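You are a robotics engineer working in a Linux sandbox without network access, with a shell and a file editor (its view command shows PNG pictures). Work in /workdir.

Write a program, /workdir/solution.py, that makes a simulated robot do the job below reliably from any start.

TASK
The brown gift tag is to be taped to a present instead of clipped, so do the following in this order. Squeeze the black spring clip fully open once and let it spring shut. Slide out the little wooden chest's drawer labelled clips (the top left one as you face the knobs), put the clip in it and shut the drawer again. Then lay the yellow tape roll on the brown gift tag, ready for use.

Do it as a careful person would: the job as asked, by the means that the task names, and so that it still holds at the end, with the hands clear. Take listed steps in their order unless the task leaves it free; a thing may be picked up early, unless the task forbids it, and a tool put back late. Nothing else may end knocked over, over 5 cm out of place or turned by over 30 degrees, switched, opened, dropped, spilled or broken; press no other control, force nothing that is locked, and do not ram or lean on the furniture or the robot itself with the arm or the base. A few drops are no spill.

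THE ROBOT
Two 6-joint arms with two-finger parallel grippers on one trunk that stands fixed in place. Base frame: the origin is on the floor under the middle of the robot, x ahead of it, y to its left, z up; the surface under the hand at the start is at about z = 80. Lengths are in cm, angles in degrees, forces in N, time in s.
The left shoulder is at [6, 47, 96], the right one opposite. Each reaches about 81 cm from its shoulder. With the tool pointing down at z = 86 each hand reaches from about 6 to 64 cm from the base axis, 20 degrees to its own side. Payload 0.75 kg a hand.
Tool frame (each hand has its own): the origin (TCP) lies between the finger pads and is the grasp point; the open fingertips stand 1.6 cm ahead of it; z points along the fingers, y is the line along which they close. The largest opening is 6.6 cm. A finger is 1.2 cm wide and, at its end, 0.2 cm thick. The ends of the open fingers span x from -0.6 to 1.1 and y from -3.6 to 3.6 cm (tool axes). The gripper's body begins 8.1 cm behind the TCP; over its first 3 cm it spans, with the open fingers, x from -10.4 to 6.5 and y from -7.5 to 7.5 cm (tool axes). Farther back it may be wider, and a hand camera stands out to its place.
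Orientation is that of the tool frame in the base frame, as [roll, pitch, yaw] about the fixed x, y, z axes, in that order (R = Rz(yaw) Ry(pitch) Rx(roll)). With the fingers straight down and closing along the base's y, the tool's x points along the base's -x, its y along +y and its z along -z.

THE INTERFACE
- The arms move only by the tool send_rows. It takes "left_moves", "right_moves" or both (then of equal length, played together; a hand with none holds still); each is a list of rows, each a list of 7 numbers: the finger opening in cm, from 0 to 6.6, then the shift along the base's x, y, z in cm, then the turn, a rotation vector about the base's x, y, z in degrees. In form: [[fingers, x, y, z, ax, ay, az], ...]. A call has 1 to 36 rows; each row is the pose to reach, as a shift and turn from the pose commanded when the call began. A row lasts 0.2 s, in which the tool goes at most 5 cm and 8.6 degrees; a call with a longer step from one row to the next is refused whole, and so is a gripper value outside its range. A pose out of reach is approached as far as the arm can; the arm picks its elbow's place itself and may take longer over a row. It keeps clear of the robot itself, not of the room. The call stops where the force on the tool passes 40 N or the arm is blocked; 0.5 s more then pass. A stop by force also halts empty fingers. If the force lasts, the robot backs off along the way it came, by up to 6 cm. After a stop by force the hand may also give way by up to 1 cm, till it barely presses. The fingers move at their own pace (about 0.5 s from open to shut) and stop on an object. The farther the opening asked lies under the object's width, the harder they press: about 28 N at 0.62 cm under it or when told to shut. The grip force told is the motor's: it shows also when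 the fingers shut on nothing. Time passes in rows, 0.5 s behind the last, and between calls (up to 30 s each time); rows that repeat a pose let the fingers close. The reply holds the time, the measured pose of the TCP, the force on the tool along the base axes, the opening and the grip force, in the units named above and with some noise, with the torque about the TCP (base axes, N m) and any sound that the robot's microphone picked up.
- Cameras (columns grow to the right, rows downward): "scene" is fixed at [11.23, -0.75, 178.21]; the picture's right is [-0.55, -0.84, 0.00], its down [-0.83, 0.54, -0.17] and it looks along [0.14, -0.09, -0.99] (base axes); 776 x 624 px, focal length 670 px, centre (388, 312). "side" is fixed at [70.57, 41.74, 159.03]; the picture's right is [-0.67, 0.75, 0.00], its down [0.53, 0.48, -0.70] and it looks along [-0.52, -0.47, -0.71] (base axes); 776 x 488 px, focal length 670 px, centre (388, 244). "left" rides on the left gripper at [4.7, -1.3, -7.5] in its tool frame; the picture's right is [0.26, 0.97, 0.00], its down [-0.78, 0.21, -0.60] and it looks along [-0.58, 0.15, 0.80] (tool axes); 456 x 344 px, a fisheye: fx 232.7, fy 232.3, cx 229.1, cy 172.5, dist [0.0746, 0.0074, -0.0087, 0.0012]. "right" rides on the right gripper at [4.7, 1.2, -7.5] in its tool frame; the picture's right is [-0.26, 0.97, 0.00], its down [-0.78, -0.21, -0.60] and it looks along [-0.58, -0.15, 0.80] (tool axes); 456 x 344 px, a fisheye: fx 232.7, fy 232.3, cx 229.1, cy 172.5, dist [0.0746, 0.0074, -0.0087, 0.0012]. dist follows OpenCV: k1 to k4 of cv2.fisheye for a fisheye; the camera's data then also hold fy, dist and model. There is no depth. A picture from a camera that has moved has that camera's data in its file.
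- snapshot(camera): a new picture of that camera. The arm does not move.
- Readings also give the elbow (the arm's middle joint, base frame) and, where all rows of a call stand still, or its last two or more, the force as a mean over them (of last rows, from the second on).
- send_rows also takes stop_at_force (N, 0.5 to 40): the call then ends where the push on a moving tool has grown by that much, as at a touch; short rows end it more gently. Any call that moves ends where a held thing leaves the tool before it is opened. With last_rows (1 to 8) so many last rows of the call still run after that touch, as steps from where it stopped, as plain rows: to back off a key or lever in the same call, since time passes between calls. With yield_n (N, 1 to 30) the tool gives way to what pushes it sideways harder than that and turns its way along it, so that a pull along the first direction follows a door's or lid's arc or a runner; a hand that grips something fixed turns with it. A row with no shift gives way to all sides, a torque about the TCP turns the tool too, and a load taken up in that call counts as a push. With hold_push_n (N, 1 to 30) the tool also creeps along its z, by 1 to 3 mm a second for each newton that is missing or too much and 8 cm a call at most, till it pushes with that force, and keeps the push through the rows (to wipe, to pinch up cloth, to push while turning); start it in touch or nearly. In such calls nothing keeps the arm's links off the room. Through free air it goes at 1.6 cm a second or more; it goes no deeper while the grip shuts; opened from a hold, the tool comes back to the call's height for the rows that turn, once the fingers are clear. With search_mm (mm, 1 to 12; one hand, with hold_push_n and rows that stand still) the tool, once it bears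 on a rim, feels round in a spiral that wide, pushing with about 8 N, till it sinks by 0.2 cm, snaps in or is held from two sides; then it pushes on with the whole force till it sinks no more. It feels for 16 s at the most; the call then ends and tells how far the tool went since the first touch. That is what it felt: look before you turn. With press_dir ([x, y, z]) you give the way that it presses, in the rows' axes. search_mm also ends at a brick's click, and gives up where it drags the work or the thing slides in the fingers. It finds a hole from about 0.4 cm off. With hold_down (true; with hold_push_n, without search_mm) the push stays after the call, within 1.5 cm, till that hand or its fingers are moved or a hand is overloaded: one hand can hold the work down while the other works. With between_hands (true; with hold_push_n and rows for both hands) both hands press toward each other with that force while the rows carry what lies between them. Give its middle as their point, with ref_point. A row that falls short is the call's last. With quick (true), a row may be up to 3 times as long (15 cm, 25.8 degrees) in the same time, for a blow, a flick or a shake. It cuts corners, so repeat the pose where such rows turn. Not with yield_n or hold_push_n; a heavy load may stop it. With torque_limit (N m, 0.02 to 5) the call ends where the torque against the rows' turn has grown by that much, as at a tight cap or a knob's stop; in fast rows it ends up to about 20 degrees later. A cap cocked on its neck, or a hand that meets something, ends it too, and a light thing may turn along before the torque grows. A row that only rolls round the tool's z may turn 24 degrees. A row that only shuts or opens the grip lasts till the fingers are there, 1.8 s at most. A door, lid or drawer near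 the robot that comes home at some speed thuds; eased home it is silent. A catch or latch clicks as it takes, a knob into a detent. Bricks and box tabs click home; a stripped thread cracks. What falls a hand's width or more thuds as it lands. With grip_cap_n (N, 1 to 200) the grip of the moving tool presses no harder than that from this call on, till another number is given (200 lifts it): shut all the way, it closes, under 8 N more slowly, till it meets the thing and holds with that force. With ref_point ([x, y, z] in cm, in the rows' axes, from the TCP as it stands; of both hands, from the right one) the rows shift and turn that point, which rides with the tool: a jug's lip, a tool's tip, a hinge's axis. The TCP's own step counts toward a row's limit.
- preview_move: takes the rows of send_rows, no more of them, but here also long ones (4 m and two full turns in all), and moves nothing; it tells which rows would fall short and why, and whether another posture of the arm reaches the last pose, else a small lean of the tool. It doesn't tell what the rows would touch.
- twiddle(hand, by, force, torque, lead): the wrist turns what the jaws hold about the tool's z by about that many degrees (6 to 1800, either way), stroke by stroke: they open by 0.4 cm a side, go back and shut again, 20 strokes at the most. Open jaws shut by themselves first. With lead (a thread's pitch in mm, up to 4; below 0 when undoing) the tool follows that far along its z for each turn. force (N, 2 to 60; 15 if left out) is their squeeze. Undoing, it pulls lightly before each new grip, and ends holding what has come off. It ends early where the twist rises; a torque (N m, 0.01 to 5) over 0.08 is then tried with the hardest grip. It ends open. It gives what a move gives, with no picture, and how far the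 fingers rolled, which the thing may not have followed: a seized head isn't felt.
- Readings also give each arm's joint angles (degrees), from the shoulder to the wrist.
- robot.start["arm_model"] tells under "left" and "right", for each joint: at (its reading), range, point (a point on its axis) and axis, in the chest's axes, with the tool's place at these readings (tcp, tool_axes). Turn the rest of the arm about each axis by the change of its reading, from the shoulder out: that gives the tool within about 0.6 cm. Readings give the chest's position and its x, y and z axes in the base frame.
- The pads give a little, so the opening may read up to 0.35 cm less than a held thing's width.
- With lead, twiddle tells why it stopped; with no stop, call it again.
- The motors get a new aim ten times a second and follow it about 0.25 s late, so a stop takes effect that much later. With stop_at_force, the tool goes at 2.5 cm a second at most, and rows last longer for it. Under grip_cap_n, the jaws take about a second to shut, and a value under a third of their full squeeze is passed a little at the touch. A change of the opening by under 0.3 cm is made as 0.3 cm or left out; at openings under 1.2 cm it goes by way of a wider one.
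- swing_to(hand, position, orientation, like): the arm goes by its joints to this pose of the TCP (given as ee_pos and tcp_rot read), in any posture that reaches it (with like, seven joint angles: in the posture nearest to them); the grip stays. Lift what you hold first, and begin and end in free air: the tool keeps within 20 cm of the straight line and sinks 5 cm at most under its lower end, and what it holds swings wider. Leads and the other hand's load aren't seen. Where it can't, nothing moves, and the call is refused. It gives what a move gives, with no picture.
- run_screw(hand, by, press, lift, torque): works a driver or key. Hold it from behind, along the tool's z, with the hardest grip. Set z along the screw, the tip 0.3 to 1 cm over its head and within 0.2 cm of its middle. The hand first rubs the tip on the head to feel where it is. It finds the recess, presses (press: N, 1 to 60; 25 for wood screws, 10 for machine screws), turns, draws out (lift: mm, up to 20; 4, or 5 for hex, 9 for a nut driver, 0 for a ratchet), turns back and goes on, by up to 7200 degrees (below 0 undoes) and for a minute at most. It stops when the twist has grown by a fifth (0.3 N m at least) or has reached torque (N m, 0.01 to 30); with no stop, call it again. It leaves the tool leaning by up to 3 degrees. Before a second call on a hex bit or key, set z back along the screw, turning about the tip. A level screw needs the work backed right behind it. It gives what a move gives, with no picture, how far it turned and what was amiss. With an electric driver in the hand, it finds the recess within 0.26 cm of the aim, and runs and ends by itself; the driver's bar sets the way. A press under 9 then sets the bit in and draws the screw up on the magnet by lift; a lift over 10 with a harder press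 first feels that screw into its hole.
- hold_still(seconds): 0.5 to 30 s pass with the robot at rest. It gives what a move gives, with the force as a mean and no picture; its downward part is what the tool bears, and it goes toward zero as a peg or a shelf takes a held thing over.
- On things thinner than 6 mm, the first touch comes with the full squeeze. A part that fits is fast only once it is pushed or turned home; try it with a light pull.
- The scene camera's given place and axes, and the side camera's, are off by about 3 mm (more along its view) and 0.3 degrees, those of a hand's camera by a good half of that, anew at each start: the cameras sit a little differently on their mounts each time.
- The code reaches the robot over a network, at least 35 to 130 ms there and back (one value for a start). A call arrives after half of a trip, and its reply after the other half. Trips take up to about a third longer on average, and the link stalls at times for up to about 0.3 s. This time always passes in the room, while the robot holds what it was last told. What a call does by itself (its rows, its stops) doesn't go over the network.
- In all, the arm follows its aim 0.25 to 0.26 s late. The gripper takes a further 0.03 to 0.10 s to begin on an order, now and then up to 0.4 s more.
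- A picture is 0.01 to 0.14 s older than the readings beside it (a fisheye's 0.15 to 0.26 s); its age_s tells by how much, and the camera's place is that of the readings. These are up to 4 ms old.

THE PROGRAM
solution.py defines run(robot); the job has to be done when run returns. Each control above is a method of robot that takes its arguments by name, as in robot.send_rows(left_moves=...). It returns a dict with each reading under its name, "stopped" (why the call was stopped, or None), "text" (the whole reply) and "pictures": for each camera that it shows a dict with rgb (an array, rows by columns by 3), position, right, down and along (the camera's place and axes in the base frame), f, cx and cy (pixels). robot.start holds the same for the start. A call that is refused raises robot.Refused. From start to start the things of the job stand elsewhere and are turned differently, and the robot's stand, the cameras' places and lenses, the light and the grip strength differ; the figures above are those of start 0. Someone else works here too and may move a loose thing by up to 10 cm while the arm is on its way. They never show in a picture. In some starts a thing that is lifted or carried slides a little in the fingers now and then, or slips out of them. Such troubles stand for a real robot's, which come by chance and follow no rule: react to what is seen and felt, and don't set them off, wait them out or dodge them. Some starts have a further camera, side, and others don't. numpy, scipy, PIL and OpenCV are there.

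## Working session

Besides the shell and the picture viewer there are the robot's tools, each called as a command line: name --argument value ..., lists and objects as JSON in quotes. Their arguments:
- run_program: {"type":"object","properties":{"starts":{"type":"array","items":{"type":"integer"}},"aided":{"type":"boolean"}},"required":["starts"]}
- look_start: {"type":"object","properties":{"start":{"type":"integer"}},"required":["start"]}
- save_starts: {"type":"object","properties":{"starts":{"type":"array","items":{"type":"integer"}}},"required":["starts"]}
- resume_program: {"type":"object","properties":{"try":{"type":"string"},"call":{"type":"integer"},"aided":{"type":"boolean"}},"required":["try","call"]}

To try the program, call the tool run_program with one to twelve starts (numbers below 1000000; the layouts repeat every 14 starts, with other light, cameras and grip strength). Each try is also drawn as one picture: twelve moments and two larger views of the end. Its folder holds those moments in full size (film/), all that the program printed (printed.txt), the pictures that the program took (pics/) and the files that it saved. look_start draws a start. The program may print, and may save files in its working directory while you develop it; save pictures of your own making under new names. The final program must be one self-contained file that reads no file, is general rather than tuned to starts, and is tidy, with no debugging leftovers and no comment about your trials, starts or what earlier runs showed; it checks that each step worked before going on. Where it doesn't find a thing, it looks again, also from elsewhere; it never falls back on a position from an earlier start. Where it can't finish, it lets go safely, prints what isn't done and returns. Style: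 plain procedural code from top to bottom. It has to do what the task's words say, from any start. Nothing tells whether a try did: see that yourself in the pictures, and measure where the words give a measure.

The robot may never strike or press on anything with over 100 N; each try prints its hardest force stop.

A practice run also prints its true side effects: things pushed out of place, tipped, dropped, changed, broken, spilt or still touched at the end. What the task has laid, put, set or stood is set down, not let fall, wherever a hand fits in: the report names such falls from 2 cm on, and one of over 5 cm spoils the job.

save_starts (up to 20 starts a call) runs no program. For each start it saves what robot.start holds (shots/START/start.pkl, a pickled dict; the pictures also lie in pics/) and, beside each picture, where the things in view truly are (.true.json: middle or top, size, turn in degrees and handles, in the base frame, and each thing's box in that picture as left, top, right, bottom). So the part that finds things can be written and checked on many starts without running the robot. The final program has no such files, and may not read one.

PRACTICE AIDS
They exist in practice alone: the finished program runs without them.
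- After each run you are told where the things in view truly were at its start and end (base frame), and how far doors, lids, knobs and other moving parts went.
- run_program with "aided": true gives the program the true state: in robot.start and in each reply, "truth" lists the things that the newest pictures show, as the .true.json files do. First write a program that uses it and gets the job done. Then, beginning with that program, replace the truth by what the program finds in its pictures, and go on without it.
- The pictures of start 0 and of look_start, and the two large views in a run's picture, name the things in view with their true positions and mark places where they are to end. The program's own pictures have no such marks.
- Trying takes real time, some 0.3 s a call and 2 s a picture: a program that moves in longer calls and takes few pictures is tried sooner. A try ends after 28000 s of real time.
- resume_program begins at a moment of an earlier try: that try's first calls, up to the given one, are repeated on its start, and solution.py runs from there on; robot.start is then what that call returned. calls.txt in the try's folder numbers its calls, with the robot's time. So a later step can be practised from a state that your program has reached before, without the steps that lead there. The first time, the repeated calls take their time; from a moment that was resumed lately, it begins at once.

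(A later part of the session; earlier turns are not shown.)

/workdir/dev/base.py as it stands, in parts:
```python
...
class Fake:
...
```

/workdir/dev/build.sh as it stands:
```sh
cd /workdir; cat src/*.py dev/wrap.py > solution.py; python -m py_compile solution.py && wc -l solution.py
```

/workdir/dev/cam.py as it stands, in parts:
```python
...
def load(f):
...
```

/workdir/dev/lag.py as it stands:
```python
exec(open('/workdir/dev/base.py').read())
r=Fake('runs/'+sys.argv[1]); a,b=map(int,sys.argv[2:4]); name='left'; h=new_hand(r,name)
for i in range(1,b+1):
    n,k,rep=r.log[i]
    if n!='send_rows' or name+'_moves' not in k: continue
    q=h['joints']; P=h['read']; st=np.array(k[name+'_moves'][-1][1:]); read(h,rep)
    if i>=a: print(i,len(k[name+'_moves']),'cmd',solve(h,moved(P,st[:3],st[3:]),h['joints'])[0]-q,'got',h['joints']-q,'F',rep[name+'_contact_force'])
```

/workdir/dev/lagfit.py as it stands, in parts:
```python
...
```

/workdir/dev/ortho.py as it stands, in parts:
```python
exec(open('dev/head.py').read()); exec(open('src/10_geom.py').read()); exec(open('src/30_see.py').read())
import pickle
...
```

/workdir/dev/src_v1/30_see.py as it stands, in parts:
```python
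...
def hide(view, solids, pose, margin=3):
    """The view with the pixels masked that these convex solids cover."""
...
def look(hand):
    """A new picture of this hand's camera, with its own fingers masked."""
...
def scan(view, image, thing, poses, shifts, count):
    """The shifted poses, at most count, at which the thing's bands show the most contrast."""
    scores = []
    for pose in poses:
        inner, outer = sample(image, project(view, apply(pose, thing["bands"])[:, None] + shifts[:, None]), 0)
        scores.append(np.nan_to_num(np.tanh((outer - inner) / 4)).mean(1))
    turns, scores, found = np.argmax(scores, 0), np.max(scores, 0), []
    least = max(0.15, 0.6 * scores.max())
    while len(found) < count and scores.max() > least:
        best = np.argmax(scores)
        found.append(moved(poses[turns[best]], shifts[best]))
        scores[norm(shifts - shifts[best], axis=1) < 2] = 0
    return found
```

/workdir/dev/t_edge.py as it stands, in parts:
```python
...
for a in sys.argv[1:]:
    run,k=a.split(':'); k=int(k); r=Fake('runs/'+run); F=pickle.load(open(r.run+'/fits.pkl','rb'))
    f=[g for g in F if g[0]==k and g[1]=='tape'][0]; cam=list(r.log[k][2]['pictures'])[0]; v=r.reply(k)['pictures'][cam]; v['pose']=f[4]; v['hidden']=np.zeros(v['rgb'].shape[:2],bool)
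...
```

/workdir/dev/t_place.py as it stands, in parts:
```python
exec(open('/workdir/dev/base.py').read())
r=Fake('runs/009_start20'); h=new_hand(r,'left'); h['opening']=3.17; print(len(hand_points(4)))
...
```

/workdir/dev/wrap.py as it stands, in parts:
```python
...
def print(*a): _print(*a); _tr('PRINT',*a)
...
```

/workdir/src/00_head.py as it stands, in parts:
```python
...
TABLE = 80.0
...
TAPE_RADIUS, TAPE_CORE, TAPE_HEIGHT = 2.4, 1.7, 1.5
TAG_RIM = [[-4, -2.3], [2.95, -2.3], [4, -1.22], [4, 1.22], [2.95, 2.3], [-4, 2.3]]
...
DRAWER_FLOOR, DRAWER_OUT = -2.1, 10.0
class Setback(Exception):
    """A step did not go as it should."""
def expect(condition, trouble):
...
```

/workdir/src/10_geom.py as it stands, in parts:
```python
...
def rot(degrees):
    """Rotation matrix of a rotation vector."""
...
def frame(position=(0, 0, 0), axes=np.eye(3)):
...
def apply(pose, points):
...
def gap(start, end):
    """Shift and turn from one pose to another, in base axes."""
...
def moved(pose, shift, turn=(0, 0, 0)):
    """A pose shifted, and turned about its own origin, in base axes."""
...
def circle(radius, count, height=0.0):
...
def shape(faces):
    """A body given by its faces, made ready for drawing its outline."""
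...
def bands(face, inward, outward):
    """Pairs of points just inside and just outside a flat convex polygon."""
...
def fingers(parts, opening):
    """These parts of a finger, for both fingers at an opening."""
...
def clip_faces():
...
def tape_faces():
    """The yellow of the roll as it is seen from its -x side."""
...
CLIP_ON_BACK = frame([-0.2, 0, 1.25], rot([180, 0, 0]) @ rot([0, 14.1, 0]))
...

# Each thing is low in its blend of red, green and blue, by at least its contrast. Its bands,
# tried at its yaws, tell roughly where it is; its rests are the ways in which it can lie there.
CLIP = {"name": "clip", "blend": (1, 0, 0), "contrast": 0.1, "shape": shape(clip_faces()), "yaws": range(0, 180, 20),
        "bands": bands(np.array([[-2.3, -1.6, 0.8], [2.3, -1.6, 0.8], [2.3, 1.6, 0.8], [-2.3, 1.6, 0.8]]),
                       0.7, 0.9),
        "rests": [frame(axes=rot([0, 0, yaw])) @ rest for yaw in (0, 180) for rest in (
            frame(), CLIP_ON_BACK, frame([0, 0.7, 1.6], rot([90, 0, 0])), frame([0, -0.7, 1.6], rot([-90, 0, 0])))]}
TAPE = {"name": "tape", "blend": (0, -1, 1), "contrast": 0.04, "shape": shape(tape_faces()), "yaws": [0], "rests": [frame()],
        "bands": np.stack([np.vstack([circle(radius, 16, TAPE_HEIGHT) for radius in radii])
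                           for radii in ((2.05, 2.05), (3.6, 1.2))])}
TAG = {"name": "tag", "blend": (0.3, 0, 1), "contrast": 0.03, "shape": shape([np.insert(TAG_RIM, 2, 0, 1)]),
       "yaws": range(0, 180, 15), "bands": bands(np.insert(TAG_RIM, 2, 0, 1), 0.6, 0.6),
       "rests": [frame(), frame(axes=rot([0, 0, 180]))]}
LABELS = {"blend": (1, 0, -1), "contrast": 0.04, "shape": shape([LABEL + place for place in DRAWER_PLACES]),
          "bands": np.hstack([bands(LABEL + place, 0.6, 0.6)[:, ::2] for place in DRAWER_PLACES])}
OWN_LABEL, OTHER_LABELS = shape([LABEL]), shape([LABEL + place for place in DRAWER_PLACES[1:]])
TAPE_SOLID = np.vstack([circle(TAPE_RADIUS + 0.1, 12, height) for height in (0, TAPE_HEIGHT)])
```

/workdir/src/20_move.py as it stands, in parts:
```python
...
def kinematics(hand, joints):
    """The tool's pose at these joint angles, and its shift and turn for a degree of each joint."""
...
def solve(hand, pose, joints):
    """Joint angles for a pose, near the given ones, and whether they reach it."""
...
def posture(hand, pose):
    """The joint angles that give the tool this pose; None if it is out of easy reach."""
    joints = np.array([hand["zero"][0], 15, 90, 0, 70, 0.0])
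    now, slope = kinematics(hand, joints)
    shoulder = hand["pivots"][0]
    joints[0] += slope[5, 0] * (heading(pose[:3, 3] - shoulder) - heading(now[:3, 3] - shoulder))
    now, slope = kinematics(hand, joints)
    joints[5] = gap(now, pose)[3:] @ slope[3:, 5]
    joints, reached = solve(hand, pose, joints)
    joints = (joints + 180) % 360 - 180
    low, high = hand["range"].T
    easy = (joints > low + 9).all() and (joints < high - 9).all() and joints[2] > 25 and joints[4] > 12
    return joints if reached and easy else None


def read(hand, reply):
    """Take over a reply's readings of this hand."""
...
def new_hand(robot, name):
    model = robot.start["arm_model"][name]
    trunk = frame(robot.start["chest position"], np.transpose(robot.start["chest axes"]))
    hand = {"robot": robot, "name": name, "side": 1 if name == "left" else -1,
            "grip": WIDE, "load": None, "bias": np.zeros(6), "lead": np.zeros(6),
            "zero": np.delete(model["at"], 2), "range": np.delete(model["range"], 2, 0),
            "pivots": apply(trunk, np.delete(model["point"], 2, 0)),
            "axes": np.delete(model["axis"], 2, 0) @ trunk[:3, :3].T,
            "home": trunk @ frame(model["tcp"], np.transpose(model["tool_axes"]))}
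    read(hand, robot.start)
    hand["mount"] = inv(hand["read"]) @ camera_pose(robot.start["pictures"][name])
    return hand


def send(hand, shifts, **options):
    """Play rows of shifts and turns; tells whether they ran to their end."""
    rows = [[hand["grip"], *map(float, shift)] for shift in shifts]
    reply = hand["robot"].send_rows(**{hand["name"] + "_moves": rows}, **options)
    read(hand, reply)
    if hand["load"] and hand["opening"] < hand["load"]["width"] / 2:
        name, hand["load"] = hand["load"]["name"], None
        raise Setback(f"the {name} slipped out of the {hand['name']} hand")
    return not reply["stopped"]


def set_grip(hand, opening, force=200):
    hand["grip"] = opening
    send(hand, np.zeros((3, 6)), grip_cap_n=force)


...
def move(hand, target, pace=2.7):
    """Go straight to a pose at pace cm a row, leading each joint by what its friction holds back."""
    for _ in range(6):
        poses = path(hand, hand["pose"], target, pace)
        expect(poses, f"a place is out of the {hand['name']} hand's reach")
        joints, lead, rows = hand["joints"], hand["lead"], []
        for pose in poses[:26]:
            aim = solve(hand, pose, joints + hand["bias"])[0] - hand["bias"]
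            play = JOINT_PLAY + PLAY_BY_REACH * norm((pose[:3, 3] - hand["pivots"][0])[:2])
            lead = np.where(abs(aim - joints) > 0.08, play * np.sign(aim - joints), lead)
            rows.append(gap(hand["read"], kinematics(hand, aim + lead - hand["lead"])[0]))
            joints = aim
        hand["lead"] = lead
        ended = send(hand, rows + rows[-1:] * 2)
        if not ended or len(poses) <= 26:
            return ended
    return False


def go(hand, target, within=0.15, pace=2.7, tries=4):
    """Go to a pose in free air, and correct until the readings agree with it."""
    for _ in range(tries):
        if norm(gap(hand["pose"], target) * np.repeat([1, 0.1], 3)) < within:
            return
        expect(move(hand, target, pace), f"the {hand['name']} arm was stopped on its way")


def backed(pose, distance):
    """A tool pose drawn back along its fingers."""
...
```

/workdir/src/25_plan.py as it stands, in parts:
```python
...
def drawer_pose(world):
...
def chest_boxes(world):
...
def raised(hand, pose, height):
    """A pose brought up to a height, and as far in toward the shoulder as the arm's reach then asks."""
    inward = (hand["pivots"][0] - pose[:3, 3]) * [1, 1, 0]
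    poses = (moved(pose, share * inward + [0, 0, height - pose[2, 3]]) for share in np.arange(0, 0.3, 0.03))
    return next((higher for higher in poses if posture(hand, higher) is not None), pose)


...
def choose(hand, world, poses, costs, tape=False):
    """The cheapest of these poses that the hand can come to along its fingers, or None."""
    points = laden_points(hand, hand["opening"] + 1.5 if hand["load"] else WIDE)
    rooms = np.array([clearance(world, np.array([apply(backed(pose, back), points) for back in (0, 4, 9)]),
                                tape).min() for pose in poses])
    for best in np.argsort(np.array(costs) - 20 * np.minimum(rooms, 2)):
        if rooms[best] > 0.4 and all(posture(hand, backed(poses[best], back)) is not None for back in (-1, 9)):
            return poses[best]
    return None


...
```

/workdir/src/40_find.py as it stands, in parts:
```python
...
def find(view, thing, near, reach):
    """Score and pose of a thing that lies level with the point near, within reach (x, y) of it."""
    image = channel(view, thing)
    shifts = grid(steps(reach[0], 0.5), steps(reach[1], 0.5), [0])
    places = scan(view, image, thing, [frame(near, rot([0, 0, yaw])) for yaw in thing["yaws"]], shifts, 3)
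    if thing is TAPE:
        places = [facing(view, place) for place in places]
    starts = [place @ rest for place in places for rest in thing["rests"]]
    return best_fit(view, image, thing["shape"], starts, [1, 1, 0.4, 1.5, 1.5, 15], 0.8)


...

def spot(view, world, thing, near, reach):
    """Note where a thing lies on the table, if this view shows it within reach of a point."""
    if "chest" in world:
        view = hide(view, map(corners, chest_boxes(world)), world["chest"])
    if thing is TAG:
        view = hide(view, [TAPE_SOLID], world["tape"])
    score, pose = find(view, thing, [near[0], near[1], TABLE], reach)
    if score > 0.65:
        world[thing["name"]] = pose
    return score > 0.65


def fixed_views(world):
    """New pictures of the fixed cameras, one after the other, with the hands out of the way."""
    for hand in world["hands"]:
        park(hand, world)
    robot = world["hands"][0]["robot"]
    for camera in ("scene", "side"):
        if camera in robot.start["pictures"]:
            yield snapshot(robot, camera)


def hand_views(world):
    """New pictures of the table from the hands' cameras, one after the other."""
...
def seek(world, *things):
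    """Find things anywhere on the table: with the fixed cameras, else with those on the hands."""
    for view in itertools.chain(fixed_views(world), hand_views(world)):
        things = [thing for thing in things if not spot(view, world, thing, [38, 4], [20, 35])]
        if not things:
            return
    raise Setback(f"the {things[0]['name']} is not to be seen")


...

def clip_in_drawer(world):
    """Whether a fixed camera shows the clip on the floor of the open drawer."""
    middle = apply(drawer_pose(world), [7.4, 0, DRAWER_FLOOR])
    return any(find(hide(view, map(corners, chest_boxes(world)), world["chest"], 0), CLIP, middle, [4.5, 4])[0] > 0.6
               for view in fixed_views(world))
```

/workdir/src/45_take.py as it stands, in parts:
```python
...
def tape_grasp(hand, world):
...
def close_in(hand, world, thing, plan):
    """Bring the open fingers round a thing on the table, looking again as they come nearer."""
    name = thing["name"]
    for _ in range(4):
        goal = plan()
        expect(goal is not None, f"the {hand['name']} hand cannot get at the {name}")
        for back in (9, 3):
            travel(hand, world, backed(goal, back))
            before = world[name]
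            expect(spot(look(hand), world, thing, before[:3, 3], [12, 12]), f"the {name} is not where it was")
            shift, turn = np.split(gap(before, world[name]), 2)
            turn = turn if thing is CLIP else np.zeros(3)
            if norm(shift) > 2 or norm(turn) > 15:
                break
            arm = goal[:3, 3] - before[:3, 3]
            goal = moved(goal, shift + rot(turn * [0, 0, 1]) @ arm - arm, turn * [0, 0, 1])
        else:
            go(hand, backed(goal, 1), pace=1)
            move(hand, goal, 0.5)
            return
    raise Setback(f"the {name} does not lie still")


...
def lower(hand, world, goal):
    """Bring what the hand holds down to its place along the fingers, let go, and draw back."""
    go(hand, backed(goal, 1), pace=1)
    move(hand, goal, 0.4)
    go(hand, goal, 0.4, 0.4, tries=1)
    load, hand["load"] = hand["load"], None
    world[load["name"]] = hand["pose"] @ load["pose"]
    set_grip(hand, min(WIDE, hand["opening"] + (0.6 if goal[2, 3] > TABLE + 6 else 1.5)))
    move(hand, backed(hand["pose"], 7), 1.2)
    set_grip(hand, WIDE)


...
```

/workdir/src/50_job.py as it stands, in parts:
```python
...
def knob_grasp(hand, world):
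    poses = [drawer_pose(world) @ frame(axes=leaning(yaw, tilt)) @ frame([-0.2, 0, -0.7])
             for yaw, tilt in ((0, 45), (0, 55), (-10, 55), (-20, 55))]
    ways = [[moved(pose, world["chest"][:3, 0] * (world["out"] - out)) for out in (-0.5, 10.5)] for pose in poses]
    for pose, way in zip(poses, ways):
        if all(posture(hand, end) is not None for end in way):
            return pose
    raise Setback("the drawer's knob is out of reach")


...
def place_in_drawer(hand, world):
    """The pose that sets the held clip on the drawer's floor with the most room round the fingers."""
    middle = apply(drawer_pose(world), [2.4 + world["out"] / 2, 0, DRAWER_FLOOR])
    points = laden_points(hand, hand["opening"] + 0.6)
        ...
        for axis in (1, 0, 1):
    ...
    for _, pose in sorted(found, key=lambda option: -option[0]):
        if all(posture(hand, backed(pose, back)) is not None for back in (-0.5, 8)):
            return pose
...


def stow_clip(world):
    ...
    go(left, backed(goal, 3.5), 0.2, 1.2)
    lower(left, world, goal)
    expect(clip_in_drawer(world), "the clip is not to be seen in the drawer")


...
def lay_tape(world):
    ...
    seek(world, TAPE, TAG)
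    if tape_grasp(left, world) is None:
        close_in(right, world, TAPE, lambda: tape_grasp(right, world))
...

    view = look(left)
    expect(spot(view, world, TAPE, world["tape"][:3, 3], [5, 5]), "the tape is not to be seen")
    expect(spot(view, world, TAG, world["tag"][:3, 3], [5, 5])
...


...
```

View /workdir/dev/v.png

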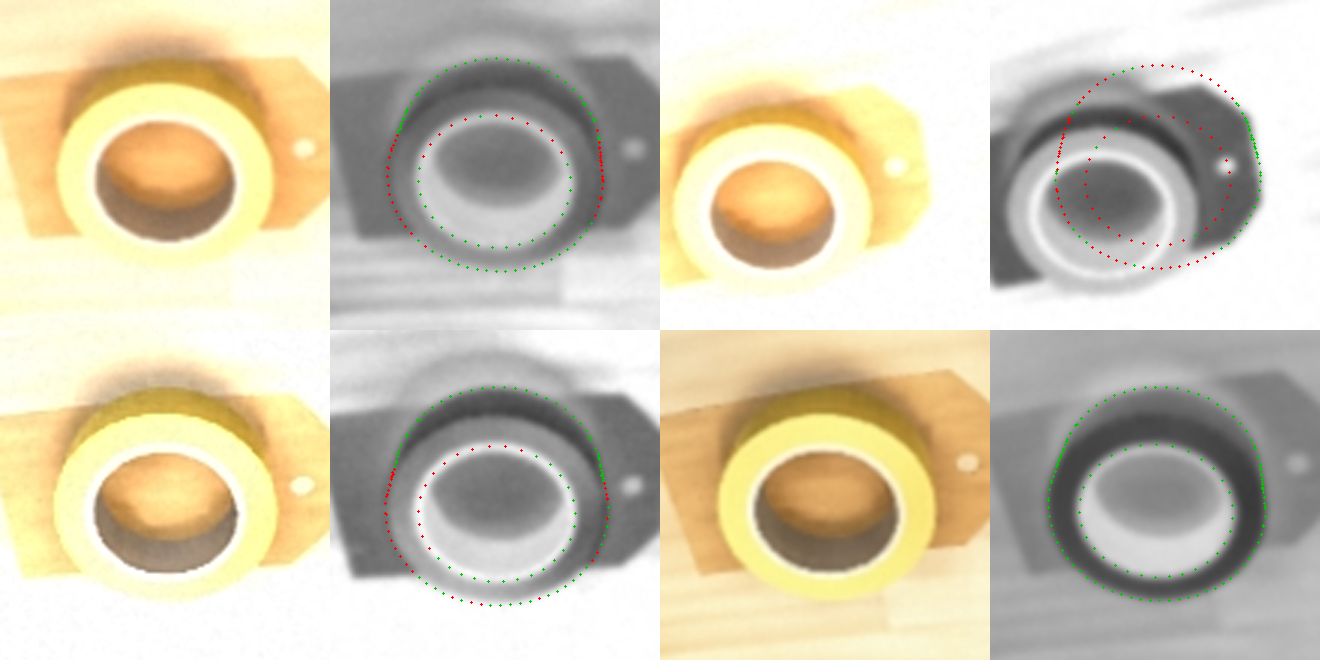

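```bash
cd /workdir; t() { cut -c1-250 runs/$1/trace.txt | sed 's/  */ /g' | awk -v a=$2 -v b=$3 '$1>=a && $1<=b' | grep -v "${5:-zzz}" | cut -c1-${4:-120}; }; t 010_start28 27 42 130 "go travel"; t 010_start39 28 44 130 "go travel"; t 010_start32 146 190 90 "go travel"; t 010_start28 103 112 130; python dev/lag.py 010_start28 104 112
```

```text
 27 fit squeeze_clip clip 1.00 [29.15 16.37 79.97 -0.48 -0.38 0.36]
 28 go close_in left to [27.81 16.37 82.97] calls 1 miss [ 0.06 -0.05 0.12 0.05 -0.07 0.01]
 29 move close_in left to [27.98 16.37 81.98] miss [-0.07 0.01 0.03 0.04 -0.16 -0.12] F [1.4, -3.3, 6.3]
 30 grip lift left 0 12 -> 3.16 11.5 []
 31 STOPPED ['squeeze_clip', 'lift', 'move', 'send'] stopped in row 6 (left hand): the held thing left the tool; the commanded pos
 31 PRINT While squeezing the clip: the clip slipped out of the left hand.
 32 grip free_hands left 1.92 200 -> 1.9 0.2 []
 33 move free_hands left to [26.7 16.47 92.15] miss [-0.16 0.17 -0.98 1.23 0.56 0.18] F [-0.1, -0.2, -9.1]
 34 grip free_hands left 6.6 200 -> 6.6 0.1 []
 36 fit seek clip 1.00 [28.57 15.44 79.97 -0.9 0.2 0.49]
 39 fit squeeze_clip clip 1.00 [29.29 16.6 79.97 0.88 -0.2 1.44]
 41 fit squeeze_clip clip 1.00 [29.19 16.64 79.98 -0.31 -0.08 0.9 ]
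 42 go close_in left to [27.86 16.62 82.97] calls 1 miss [ 0.11 0.03 0.07 -0.15 -0.16 -0.28]
 30 go close_in left to [27.63 16.02 83.09] calls 3 miss [-0.12 -0.01 0.01 0.06 0.42 0.15]
 31 move close_in left to [27.8 16.03 82.11] miss [ 0.01 -0.04 0.18 -0.02 -0.24 -0.12] F [-0.5, -1.7, 5.6]
 32 grip lift left 0 12 -> 3.14 10.6 []
 33 STOPPED ['squeeze_clip', 'lift', 'move', 'send'] stopped in row 6 (left hand): the held thing left the tool; the commanded pos
 33 PRINT While squeezing the clip: the clip slipped out of the left hand.
 34 grip free_hands left 1.46 200 -> 1.49 0.0 []
 35 move free_hands left to [26.58 16.02 92.56] miss [-0.06 0.14 -0.91 1.2 0.92 -0.06] F [-0.1, 3.4, -9.9]
 36 grip free_hands left 6.6 200 -> 6.57 0.0 []
 38 fit seek clip 1.00 [28.34 17.07 79.96 0.13 -0.28 3.38]
 41 fit squeeze_clip clip 1.00 [28.96 15.9 80.06 0.07 -0.29 4.35]
 43 fit squeeze_clip clip 1.00 [28.96 15.91 80.06 -0.47 -0.19 4.2 ]
147 fit lay_tape tape 0.96 [28.87 21.45 80.3 0.76 -1.17 63.5 ]
147 fit lay_tape tag 0.58 [ 50.24 28.53 79.69 -2.41 3. -89.82]
148 fit lay_tape tag 0.65 [ 18.27 -17.15 79.97 -0.3 0.74 90.38]
151 fit lay_tape tag 0.63 [ 50.62 19.06 79.69 -2.82 4.84 -92.69]
154 fit lay_tape tag 0.71 [ 17.54 -17.83 80.03 0.07 0.01 90.21]
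157 fit lay_tape tape 0.64 [ 28.44 21.37 80.24 0.38 -1.08 -25.6 ]
157 PRINT While laying the tape on the tag: the tape is not where it was.
159 fit lay_tape tape 0.96 [28.87 21.45 80.28 0.73 -1.25 64.13]
159 fit lay_tape tag 0.56 [ 50.21 28.5 79.77 -1.96 2.76 -89.86]
160 fit lay_tape tag 0.65 [ 18.28 -17.17 79.98 -0.35 0.8 90.39]
163 fit lay_tape tag 0.82 [ 50.17 25.65 80.48 0.97 -1.64 -88.05]
166 fit lay_tape tape 0.67 [ 28.43 21.35 80.31 0.12 -1.1 -25.84]
168 fit lay_tape tape 0.80 [ 28.5 21.36 80.1 -0.05 -1.52 -21.83]
172 go close_in left to [28.3 21.48 83.19] calls 4 miss [ 0.04 -0.15 0.11 -0.26 -0.3 -0.15
173 move close_in left to [28.52 21.35 82.23] miss [ 0.02 0.03 0.01 -0.03 -0.07 -0.15] F [
174 grip lift left 0 12 -> 4.52 10.2 []
175 move lift left to [28.52 21.43 85.61] miss [-0.04 0.05 0.12 0.26 0.3 0.01] F [-1.4, 1.
178 fit lay_tape tape 0.94 [50.4 25.67 86.28 -0.27 -1.87 -8.13]
178 fit lay_tape tag 0.82 [50.05 33.69 81.43 -0.31 -0.52 90.28]
181 fit lay_tape tape 0.95 [49.96 33.78 87.43 -0.22 -1.91 -7.51]
181 fit lay_tape tag 0.78 [51.99 26.18 80.67 -1.56 -0.53 0.33]
184 fit lay_tape tape 0.94 [51.97 26.17 86.58 -0.73 -1.91 -6.95]
184 fit lay_tape tag 0.90 [ 57.51 36.28 81.17 0.57 1.63 -88.56]
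187 go lower left to [57.17 36.38 84.25] calls 2 miss [ 0.05 -0.1 0.06 -0.15 -0.35 -0.07]
188 move lower left to [57.41 36.29 83.28] miss [-0.12 -0.01 0.13 -0.13 -0.05 0.29] F [-17
188 go lower left to [57.41 36.29 83.28] calls 0 miss [-0.12 -0.01 0.13 -0.13 -0.05 0.29]
189 grip lower left 6.02 200 -> 6.02 0.0 []
190 move lower left to [55.59 36.9 90.18] miss [ 0.05 -0.16 -0.41 0.49 0.48 -0.18] F [16.0
103 go travel left to [ 28.98 16.83 102. ] calls 1 miss [ 0.35 -0.62 -0.2 0.07 0.24 -0.1 ]
104 go travel left to [ 44.71 3.29 102. ] calls 1 miss [-0. -0.04 -1.15 0.09 0.24 0.45]
105 go travel left to [45.91 1.93 99.13] calls 1 miss [-0.01 -0.01 -0.06 0.18 0.16 0.01]
106 go stow_clip left to [46.69 1.16 94.76] calls 1 miss [ 0.03 0.01 0.19 -0.01 -0.05 -0.05]
110 go lower left to [47.12 0.74 92.34] calls 4 miss [-0.28 0.2 -0.88 0.51 0.94 -0.04]
111 move lower left to [47.3 0.56 91.37] miss [ 0.2 0.03 0.67 -0.31 -0.75 0.01] F [-19.2, 24.0, -5.7]
112 go lower left to [47.3 0.56 91.37] calls 1 miss [-0.04 0.01 -0.22 -0.1 0.05 -0.06]
104 10 cmd [ -8.08  41.14 -60.54   7.02  12.21  -9.67] got [ -8.06  38.77 -57.41   7.03   9.83  -9.14] F [-19.5, 22.8, -9.8]
105 3 cmd [-0.04  6.26 -8.17 -0.    1.7  -0.53] got [-0.02  6.65 -8.88 -0.01  2.23 -0.52] F [-21.0, 24.1, -9.4]
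106 6 cmd [-0.1   1.57  6.02  0.01 -7.43  0.02] got [-0.12  1.65  4.89  0.   -6.82 -0.06] F [2.7, -3.8, 5.1]
107 5 cmd [-0.02  1.83  1.55  0.01 -3.33  0.09] got [-0.07  2.29  1.4   0.06 -2.71 -0.05] F [-18.8, 21.9, -2.7]
108 3 cmd [ 0.05 -2.59  0.11 -0.05 -0.61  0.34] got [-0.03 -0.39  0.42  0.08 -1.57 -0.04] F [22.0, -26.3, 1.8]
109 3 cmd [ 0.08 -0.07 -0.89 -0.33  1.15  0.19] got [ 0.04 -0.34 -1.06 -0.38  1.41  0.38] F [-6.6, 7.2, -7.7]
110 3 cmd [ 0.03  2.4   1.38  0.46 -0.66 -0.39] got [-0.02  0.19  2.44  0.64 -1.04 -0.26] F [9.0, -10.6, 4.9]
111 4 cmd [ 0.04  0.98 -2.12 -0.58 -0.47  0.07] got [-0.01  0.48 -1.73 -0.72 -0.48  0.02] F [-19.2, 24.0, -5.7]
112 4 cmd [0.05 0.51 0.78 0.54 0.03 0.05] got [ 0.04  0.28  1.04  0.46 -0.64 -0.01] F [-11.9, 15.5, -1.1]
```

```bash
cd /workdir; python dev/lagfit.py runs/010_start28 >/dev/null; python - <<'E'
import pickle,numpy as np
np.set_printoptions(precision=2,suppress=True,linewidth=170)
for d in pickle.load(open('/workdir/dev/lag.pkl','rb')):
    if d[1]=='left' and 103<=d[2]<=114: print(d[2],'cmd',d[8],'got',d[4],'lag',d[3],'elbow %.0f'%d[5][2])
L=pickle.load(open('/workdir/runs/010_start28/log.pkl','rb')); print(L[31][2]['text'])
E
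```

```text
103 cmd [ -0.01 -11.69 -19.19   2.87  30.47  -5.82] got [ -0.02 -11.08 -19.69   3.05  30.53  -5.97] lag [-0.05 -1.78  0.01 -0.2   0.15 -0.01] elbow 96
104 cmd [ -8.18  40.46 -58.11   7.28  10.46  -9.61] got [ -8.06  38.77 -57.41   7.03   9.83  -9.14] lag [-0.18 -0.09 -0.7   0.05  0.78 -0.48] elbow 39
105 cmd [-0.03  6.32 -8.29 -0.01  1.76 -0.52] got [-0.02  6.65 -8.88 -0.01  2.23 -0.52] lag [-0.19 -0.42 -0.1   0.05  0.3  -0.48] elbow 30
106 cmd [-0.1   1.41  6.35  0.01 -7.58  0.02] got [-0.12  1.65  4.89  0.   -6.82 -0.06] lag [-0.16 -0.66  1.35  0.06 -0.46 -0.4 ] elbow 35
107 cmd [-0.02  1.87  1.48  0.01 -3.3   0.09] got [-0.07  2.29  1.4   0.06 -2.71 -0.05] lag [-0.11 -1.08  1.43  0.01 -1.06 -0.26] elbow 36
108 cmd [ 0.05 -2.51 -0.03 -0.04 -0.56  0.34] got [-0.03 -0.39  0.42  0.08 -1.57 -0.04] lag [-0.03 -3.2   0.99 -0.1  -0.04  0.12] elbow 37
109 cmd [ 0.08  0.03 -1.07 -0.33  1.24  0.18] got [ 0.04 -0.34 -1.06 -0.38  1.41  0.38] lag [ 0.01 -2.84  0.97 -0.05 -0.21 -0.08] elbow 36
110 cmd [ 0.03  1.87  2.39  0.47 -1.12 -0.38] got [-0.02  0.19  2.44  0.64 -1.04 -0.26] lag [ 0.06 -1.16  0.92 -0.23 -0.29 -0.19] elbow 38
111 cmd [ 0.04  0.98 -2.1  -0.58 -0.48  0.07] got [-0.01  0.48 -1.73 -0.72 -0.48  0.02] lag [ 0.11 -0.67  0.55 -0.09 -0.29 -0.15] elbow 36
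112 cmd [0.05 0.49 0.8  0.54 0.02 0.05] got [ 0.04  0.28  1.04  0.46 -0.64 -0.01] lag [ 0.12 -0.46  0.32 -0.    0.37 -0.08] elbow 37
113 cmd [ 0.    0.01 -0.01 -0.    0.01  0.  ] got [ 0.11  0.03 -0.21  0.    0.47  0.05] lag [ 0.01 -0.48  0.52 -0.01 -0.09 -0.13] elbow 37
114 cmd [ 0.11 -6.62 -5.16 -0.01  9.25 -0.03] got [ 0.02 -3.25 -6.58  0.2   9.75  0.05] lag [ 0.1  -3.85  1.94 -0.21 -0.59 -0.21] elbow 30
t: 51.1
left_ee_pos: [27.4, 15.74, 85.21]
left_tcp_rot: [-178.9, 9.7, 177.4]
left_contact_force: [1.2, -1.8, 0.5]
left_mean force: [-0.95, 0.64, -9.47]
left_wrist_torque: [0.07, -0.03, -0.06]
left_opening: 1.22
left_grasp_force: 0.2
left_joint angles: [59.6, 12.8, 0.0, 116.6, -10.6, 44.9, 64.0]
left_elbow: [12.29, 36.29, 123.88]
right_ee_pos: [26.93, -41.48, 108.6]
right_tcp_rot: [178.5, -1.1, 178.2]
right_contact_force: [0.2, 1.2, -1.4]
right_mean force: [3.79, 1.17, 0.18]
right_wrist_torque: [-0.05, -0.34, -0.04]
right_opening: 6.6
right_grasp_force: 0.0
right_joint angles: [13.1, -26.3, 0.0, 110.5, 1.8, 96.5, 15.0]
right_elbow: [-1.8, -48.8, 125.51]
left joints allow a turn about the tool's z of: [240.0, -110.0]
chest position: [0.01, 0.01, 96.02]
chest axes: [[1.0, 0.0, 0.0], [0.0, 1.0, 0.0], [0.0, 0.0, 1.0]]
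stopped in row 6 (left hand): the held thing left the tool; the commanded pose is now the measured one
```

```bash
cd /workdir; cat > dev/ed.py <<'E'
def sub(f,a,b):
    f='/workdir/src/'+f if not f.startswith('dev') else '/workdir/'+f
    s=open(f).read(); assert s.count(a)==1,(f,a,s.count(a)); open(f,'w').write(s.replace(a,b))
def cut(f,a,b,new):
    f='/workdir/src/'+f
    s=open(f).read(); i=s.index(a); j=s.index(b,i) if b else len(s); open(f,'w').write(s[:i]+new+s[j:])
E
python - <<'E'
exec(open('/workdir/dev/ed.py').read())
sub('20_move.py','''easy = (joints > low + 9).all() and (joints < high - 9).all() and joints[2] > 25 and joints[4] > 12
    return joints if reached and easy else None
''','''easy = (joints > low + 6).all() and (joints < high - 6).all() and joints[2] > 18 and joints[4] > 8
    return joints if reached and easy else None


def reaches(hand, poses, spare=1.0):
    """Whether the arm has these poses in reach, with some cm to spare both outward and inward."""
    for pose in poses:
        outward = (pose[:3, 3] - hand["pivots"][0]) * [1, 1, 0]
        if any(posture(hand, moved(pose, way * outward / norm(outward))) is None for way in (spare, -spare)):
            return False
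    return True
''')
sub('20_move.py','''    hand["mount"] = inv(hand["read"])''','''    hand["command"] = hand["read"]
    hand["mount"] = inv(hand["read"])''')
cut('20_move.py','def send(','def set_grip','''def send(hand, shifts, **options):
    """Play rows of shifts and turns; tells whether they ran to their end."""
    rows = [[hand["grip"], *map(float, shift)] for shift in shifts]
    reply = hand["robot"].send_rows(**{hand["name"] + "_moves": rows}, **options)
    read(hand, reply)
    hand["command"] = moved(hand["command"], *np.split(shifts[-1], 2))
    if reply["stopped"]:
        hand.update(command=hand["read"], lead=np.zeros(6))
    if hand["load"] and ("left the tool" in str(reply["stopped"]) or hand["opening"] < hand["load"]["width"] / 2):
        name, hand["load"] = hand["load"]["name"], None
        raise Setback(f"the {name} slipped out of the {hand['name']} hand")
    return not reply["stopped"]


''')
sub('20_move.py','''        joints, lead, rows = hand["joints"], hand["lead"], []
''','''        joints, lead, rows = hand["joints"], hand["lead"], []
        sag = solve(hand, hand["command"], joints)[0] - joints - lead
''')
sub('20_move.py','gap(hand["read"], kinematics(hand, aim + lead - hand["lead"])[0])','gap(hand["command"], kinematics(hand, aim + sag + lead)[0])')
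sub('20_move.py','''    """Go to a pose in free air, and correct until the readings agree with it."""''','''    """Go to a pose and correct until the readings agree with it, above all between the fingers."""''')
sub('20_move.py','norm(gap(hand["pose"], target) * np.repeat([1, 0.1], 3)) < within','norm(gap(frame(), inv(target) @ hand["pose"]) * [0.7, 1, 0.4, 0.1, 0.1, 0.1]) < within')
sub('25_plan.py','if posture(hand, higher) is not None), pose)','if reaches(hand, [higher])), pose)')
sub('25_plan.py','all(posture(hand, backed(poses[best], back)) is not None for back in (-1, 9))','reaches(hand, [poses[best], backed(poses[best], 9)], 3)')
sub('45_take.py','go(hand, goal, 0.4, 0.4, tries=1)','go(hand, goal, 0.25, 0.4, tries=1)')
sub('50_job.py','if all(posture(hand, end) is not None for end in way):','if reaches(hand, way):')
sub('50_job.py','if all(posture(hand, backed(pose, back)) is not None for back in (-0.5, 8)):','if reaches(hand, [pose, backed(pose, 8)]):')
sub('30_see.py','''        scores.append(np.nan_to_num(np.tanh((outer - inner) / 4)).mean(1))
''','''        rises = np.tanh((outer - inner) / 4)
        scores.append(np.nansum(rises, 1) / np.maximum(np.isfinite(rises).sum(1), 0.6 * rises.shape[1]))
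''')
sub('40_find.py','for yaw in thing["yaws"]], shifts, 3)','for yaw in thing["yaws"]], shifts, 4)')
cut('40_find.py','def spot(','def fixed_views','''def spot(view, world, thing, near, reach):
    """Note where a thing lies before the chest, if this view shows it within reach of a point."""
    view = hide(view, map(corners, chest_boxes(world)), world["chest"])
    if thing is TAG:
        view = hide(view, [TAPE_SOLID], world["tape"], 2)
    score, pose = find(view, thing, [near[0], near[1], TABLE], reach)
    seen = score > thing["score"] and pose[0, 3] < world["chest"][0, 3]
    if seen:
        world[thing["name"]] = pose
    return seen


''')
sub('40_find.py','''    for view in itertools.chain(fixed_views(world), hand_views(world)):
        things = [thing for thing in things if not spot(view, world, thing, [38, 4], [20, 35])]
''','''    middle = apply(world["chest"], [-14, 0, 0])
    for view in itertools.chain(fixed_views(world), hand_views(world)):
        things = [thing for thing in things if not spot(view, world, thing, middle, [14, 35])]
''')
cut('40_find.py','def clip_in_drawer',None,'''def clip_in_drawer(world):
    """Whether a fixed camera shows the clip on the floor of the open drawer."""
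    middle = apply(drawer_pose(world), [7.4, 0, DRAWER_FLOOR])
    return any(find(view, CLIP, middle, [4.5, 4])[0] > CLIP["score"] for view in fixed_views(world))


def tape_on_tag(world):
    """Whether the first picture to show both has the tape near the middle of the tag."""
    for view in itertools.chain(fixed_views(world), hand_views(world)):
        if all(spot(view, world, thing, world["tag"][:3, 3], [12, 12]) for thing in (TAPE, TAG)):
            return (abs(apply(inv(world["tag"]), world["tape"][:3, 3])[:2]) < [1.6, 1]).all()
    return False


''')
cut('10_geom.py','# Each thing is low','LABELS = ','''# Each thing is low in its blend of red, green and blue, by at least its contrast. Its bands,
# tried at its yaws, tell roughly where it is; its rests are the ways in which it can lie there.
# It counts as seen where the fit of its shape passes its score.
CLIP = {"name": "clip", "blend": (1, 0, 0), "contrast": 0.1, "score": 0.65, "shape": shape(clip_faces()),
        "bands": bands(np.array([[-2.3, -1.6, 0.8], [2.3, -1.6, 0.8], [2.3, 1.6, 0.8], [-2.3, 1.6, 0.8]]), 0.7, 0.9),
        "yaws": range(0, 180, 20),
        "rests": [frame(axes=rot([0, 0, yaw])) @ rest for yaw in (0, 180) for rest in (
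            frame(), CLIP_ON_BACK, frame([0, 0.7, 1.6], rot([90, 0, 0])), frame([0, -0.7, 1.6], rot([-90, 0, 0])))]}
TAPE = {"name": "tape", "blend": (0, -1, 1), "contrast": 0.04, "score": 0.55, "shape": shape(tape_faces()),
        "bands": np.stack([np.vstack([circle(radius, 16, TAPE_HEIGHT) for radius in radii])
                           for radii in ((2.05, 2.05), (3.6, 1.2))]),
        "yaws": [0], "rests": [frame()]}
TAG = {"name": "tag", "blend": (0.3, 0, 1), "contrast": 0.03, "score": 0.78,
       "shape": shape([np.insert(TAG_RIM, 2, 0, 1)]), "bands": bands(np.insert(TAG_RIM, 2, 0, 1), 0.6, 0.6),
       "yaws": range(0, 180, 15), "rests": [frame(), frame(axes=rot([0, 0, 180]))]}
''')
sub('45_take.py','''            expect(spot(look(hand), world, thing, before[:3, 3], [12, 12]), f"the {name} is not where it was")
''','''            seen = spot(look(hand), world, thing, before[:3, 3], [12, 12])
            expect(seen or back > 3, f"the {name} is not where it was")
''')
cut('50_job.py','''    view = look(left)
    expect(spot(view, world, TAPE''','def run','''    expect(tape_on_tag(world), "the tape does not lie on the tag")


''')
sub('50_job.py','''    lower(left, world, goal)

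    expect(tape_on''','''    lower(left, world, goal)
    expect(tape_on''')
sub('50_job.py','''    if tape_grasp(left, world) is None:''','''    if norm((world["tape"][:3, 3] - left["pivots"][0])[:2]) > 64 or tape_grasp(left, world) is None:''')
E
cat > dev/t_spot.py <<'E'
exec(open('/workdir/dev/base.py').read())
# re-run the finders on all logged views
def views(run):
    r=Fake(run); F=pickle.load(open(run+'/fits.pkl','rb'))
    for k in sorted({f[0] for f in F}):
        fs=[f for f in F if f[0]==k]; cam=list(r.log[k][2]['pictures'])[0]
        yield r,k,cam,fs,F
for run in sys.argv[1:]:
    out=[]
    for r,k,cam,fs,F in views(run):
        own=[f for f in F if f[1]=='own' and f[0]<k]
        if cam in('scene','side') and own:
            v=r.reply(k)['pictures'][cam]; v['pose']=fs[0][4]; v['hidden']=np.zeros(v['rgb'].shape[:2],bool)
            if 'clip_in_drawer' in fs[0][6]:
                s,p=find(v,CLIP,apply(own[-1][3],[7.4,0,-2.1]),[4.5,4]); out.append(f'{k}{cam[:2]} drawer {s:.2f}')
            elif 'lay_tape' in fs[0][6] and len(out)<6:
                w={'chest':own[-1][3],'out':0}; m=apply(w['chest'],[-14,0,0]); v=hide(v,map(corners,chest_boxes(w)),w['chest'])
                s,p=find(v,TAPE,[*m[:2],80],[14,35]); s2,p2=find(hide(v,[TAPE_SOLID],p,2),TAG,[*m[:2],80],[14,35])
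                out.append(f'{k}{cam[:2]} {s:.2f}/{s2:.2f} {apply(inv(p2),p[:3,3])[:2].round(1)}')
    print(run[-7:],*out,sep=' | ')
E
python dev/t_spot.py runs/010_start{28,32,33,34,39}; python dev/t_place.py | head -4
```

```text
start28 | 117sc drawer 0.96 | 118si drawer 0.95 | 137sc 0.98/1.00 [-34.6   1.9]
1834
54.5 0.8 [-2.93 -0.68  0.6 ] [ 0.34 -0.24 -0.91] [ 0.    0.97 -0.26] room [0.08 0.1  0.42 1.12 1.15 1.02] elbow 39 4.2s
55 0 [-2.85 -2.03  0.74] [ 0.25 -0.41 -0.88] [ 0.48  0.84 -0.26] room [0.04 0.26 0.93 0.92 1.32 1.47] elbow 33 5.2s
49.5 0.8 [-2.3  -0.63  0.43] [ 0.15 -0.23 -0.96] [-0.25  0.93 -0.26] room [0.56 0.9  1.36 1.83 2.32 2.65] elbow 38 5.5sTraceback (most recent call last):
  File "/workdir/dev/t_spot.py", line 10, in <module>
    for r,k,cam,fs,F in views(run):
                        ~~~~~^^^^^
  File "/workdir/dev/t_spot.py", line 6, in views
    fs=[f for f in F if f[0]==k]; cam=list(r.log[k][2]['pictures'])[0]
                                      ~~~~~~~~~~~~~~~~~~~~~~~~~~~~~^^^
IndexError: list index out of range
```

```bash
cd /workdir; python - <<'E'
s=open('dev/t_spot.py').read()
s=s.replace("        fs=[f for f in F if f[0]==k]; cam=","        if not r.log[k][2]['pictures']: continue\n        fs=[f for f in F if f[0]==k]; cam=")
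open('dev/t_spot.py','w').write(s)
E
python dev/t_spot.py runs/010_start{32,33,34,39}; grep -c "command" src/20_move.py
```

```text
start32 | 101sc drawer 0.99 | 120sc 0.98/1.00 [-23.4  -6. ] | 147sc 0.96/1.00 [0.1 0.2] | 148si 0.95/1.00 [-0.1  0.3] | 159sc 0.96/1.00 [0.1 0.2] | 160si 0.96/1.00 [-0.1  0.3]
start33 | 104sc drawer 1.00 | 123sc 0.99/1.00 [-29.   -3.3] | 147sc 0.94/1.00 [ 0.1 -0.1] | 148si 0.96/0.51 [-0.2 -1.9] | 184sc 0.22/1.00 [ 14.4 -19.9]
start34 | 104sc drawer 0.99 | 125sc 0.98/1.00 [-27.1   4.9] | 151sc 0.95/1.00 [-0.  0.] | 152si 0.89/0.71 [ 0.1 -0. ] | 157sc 0.95/1.00 [-0.  0.] | 158si 0.89/0.71 [0.1 0. ]
start39 | 119sc drawer 0.89 | 138sc 0.91/1.00 [-22.7   5.3]
5
```

```bash
cd /workdir; sh dev/build.sh
```

```text
1064 solution.py
```

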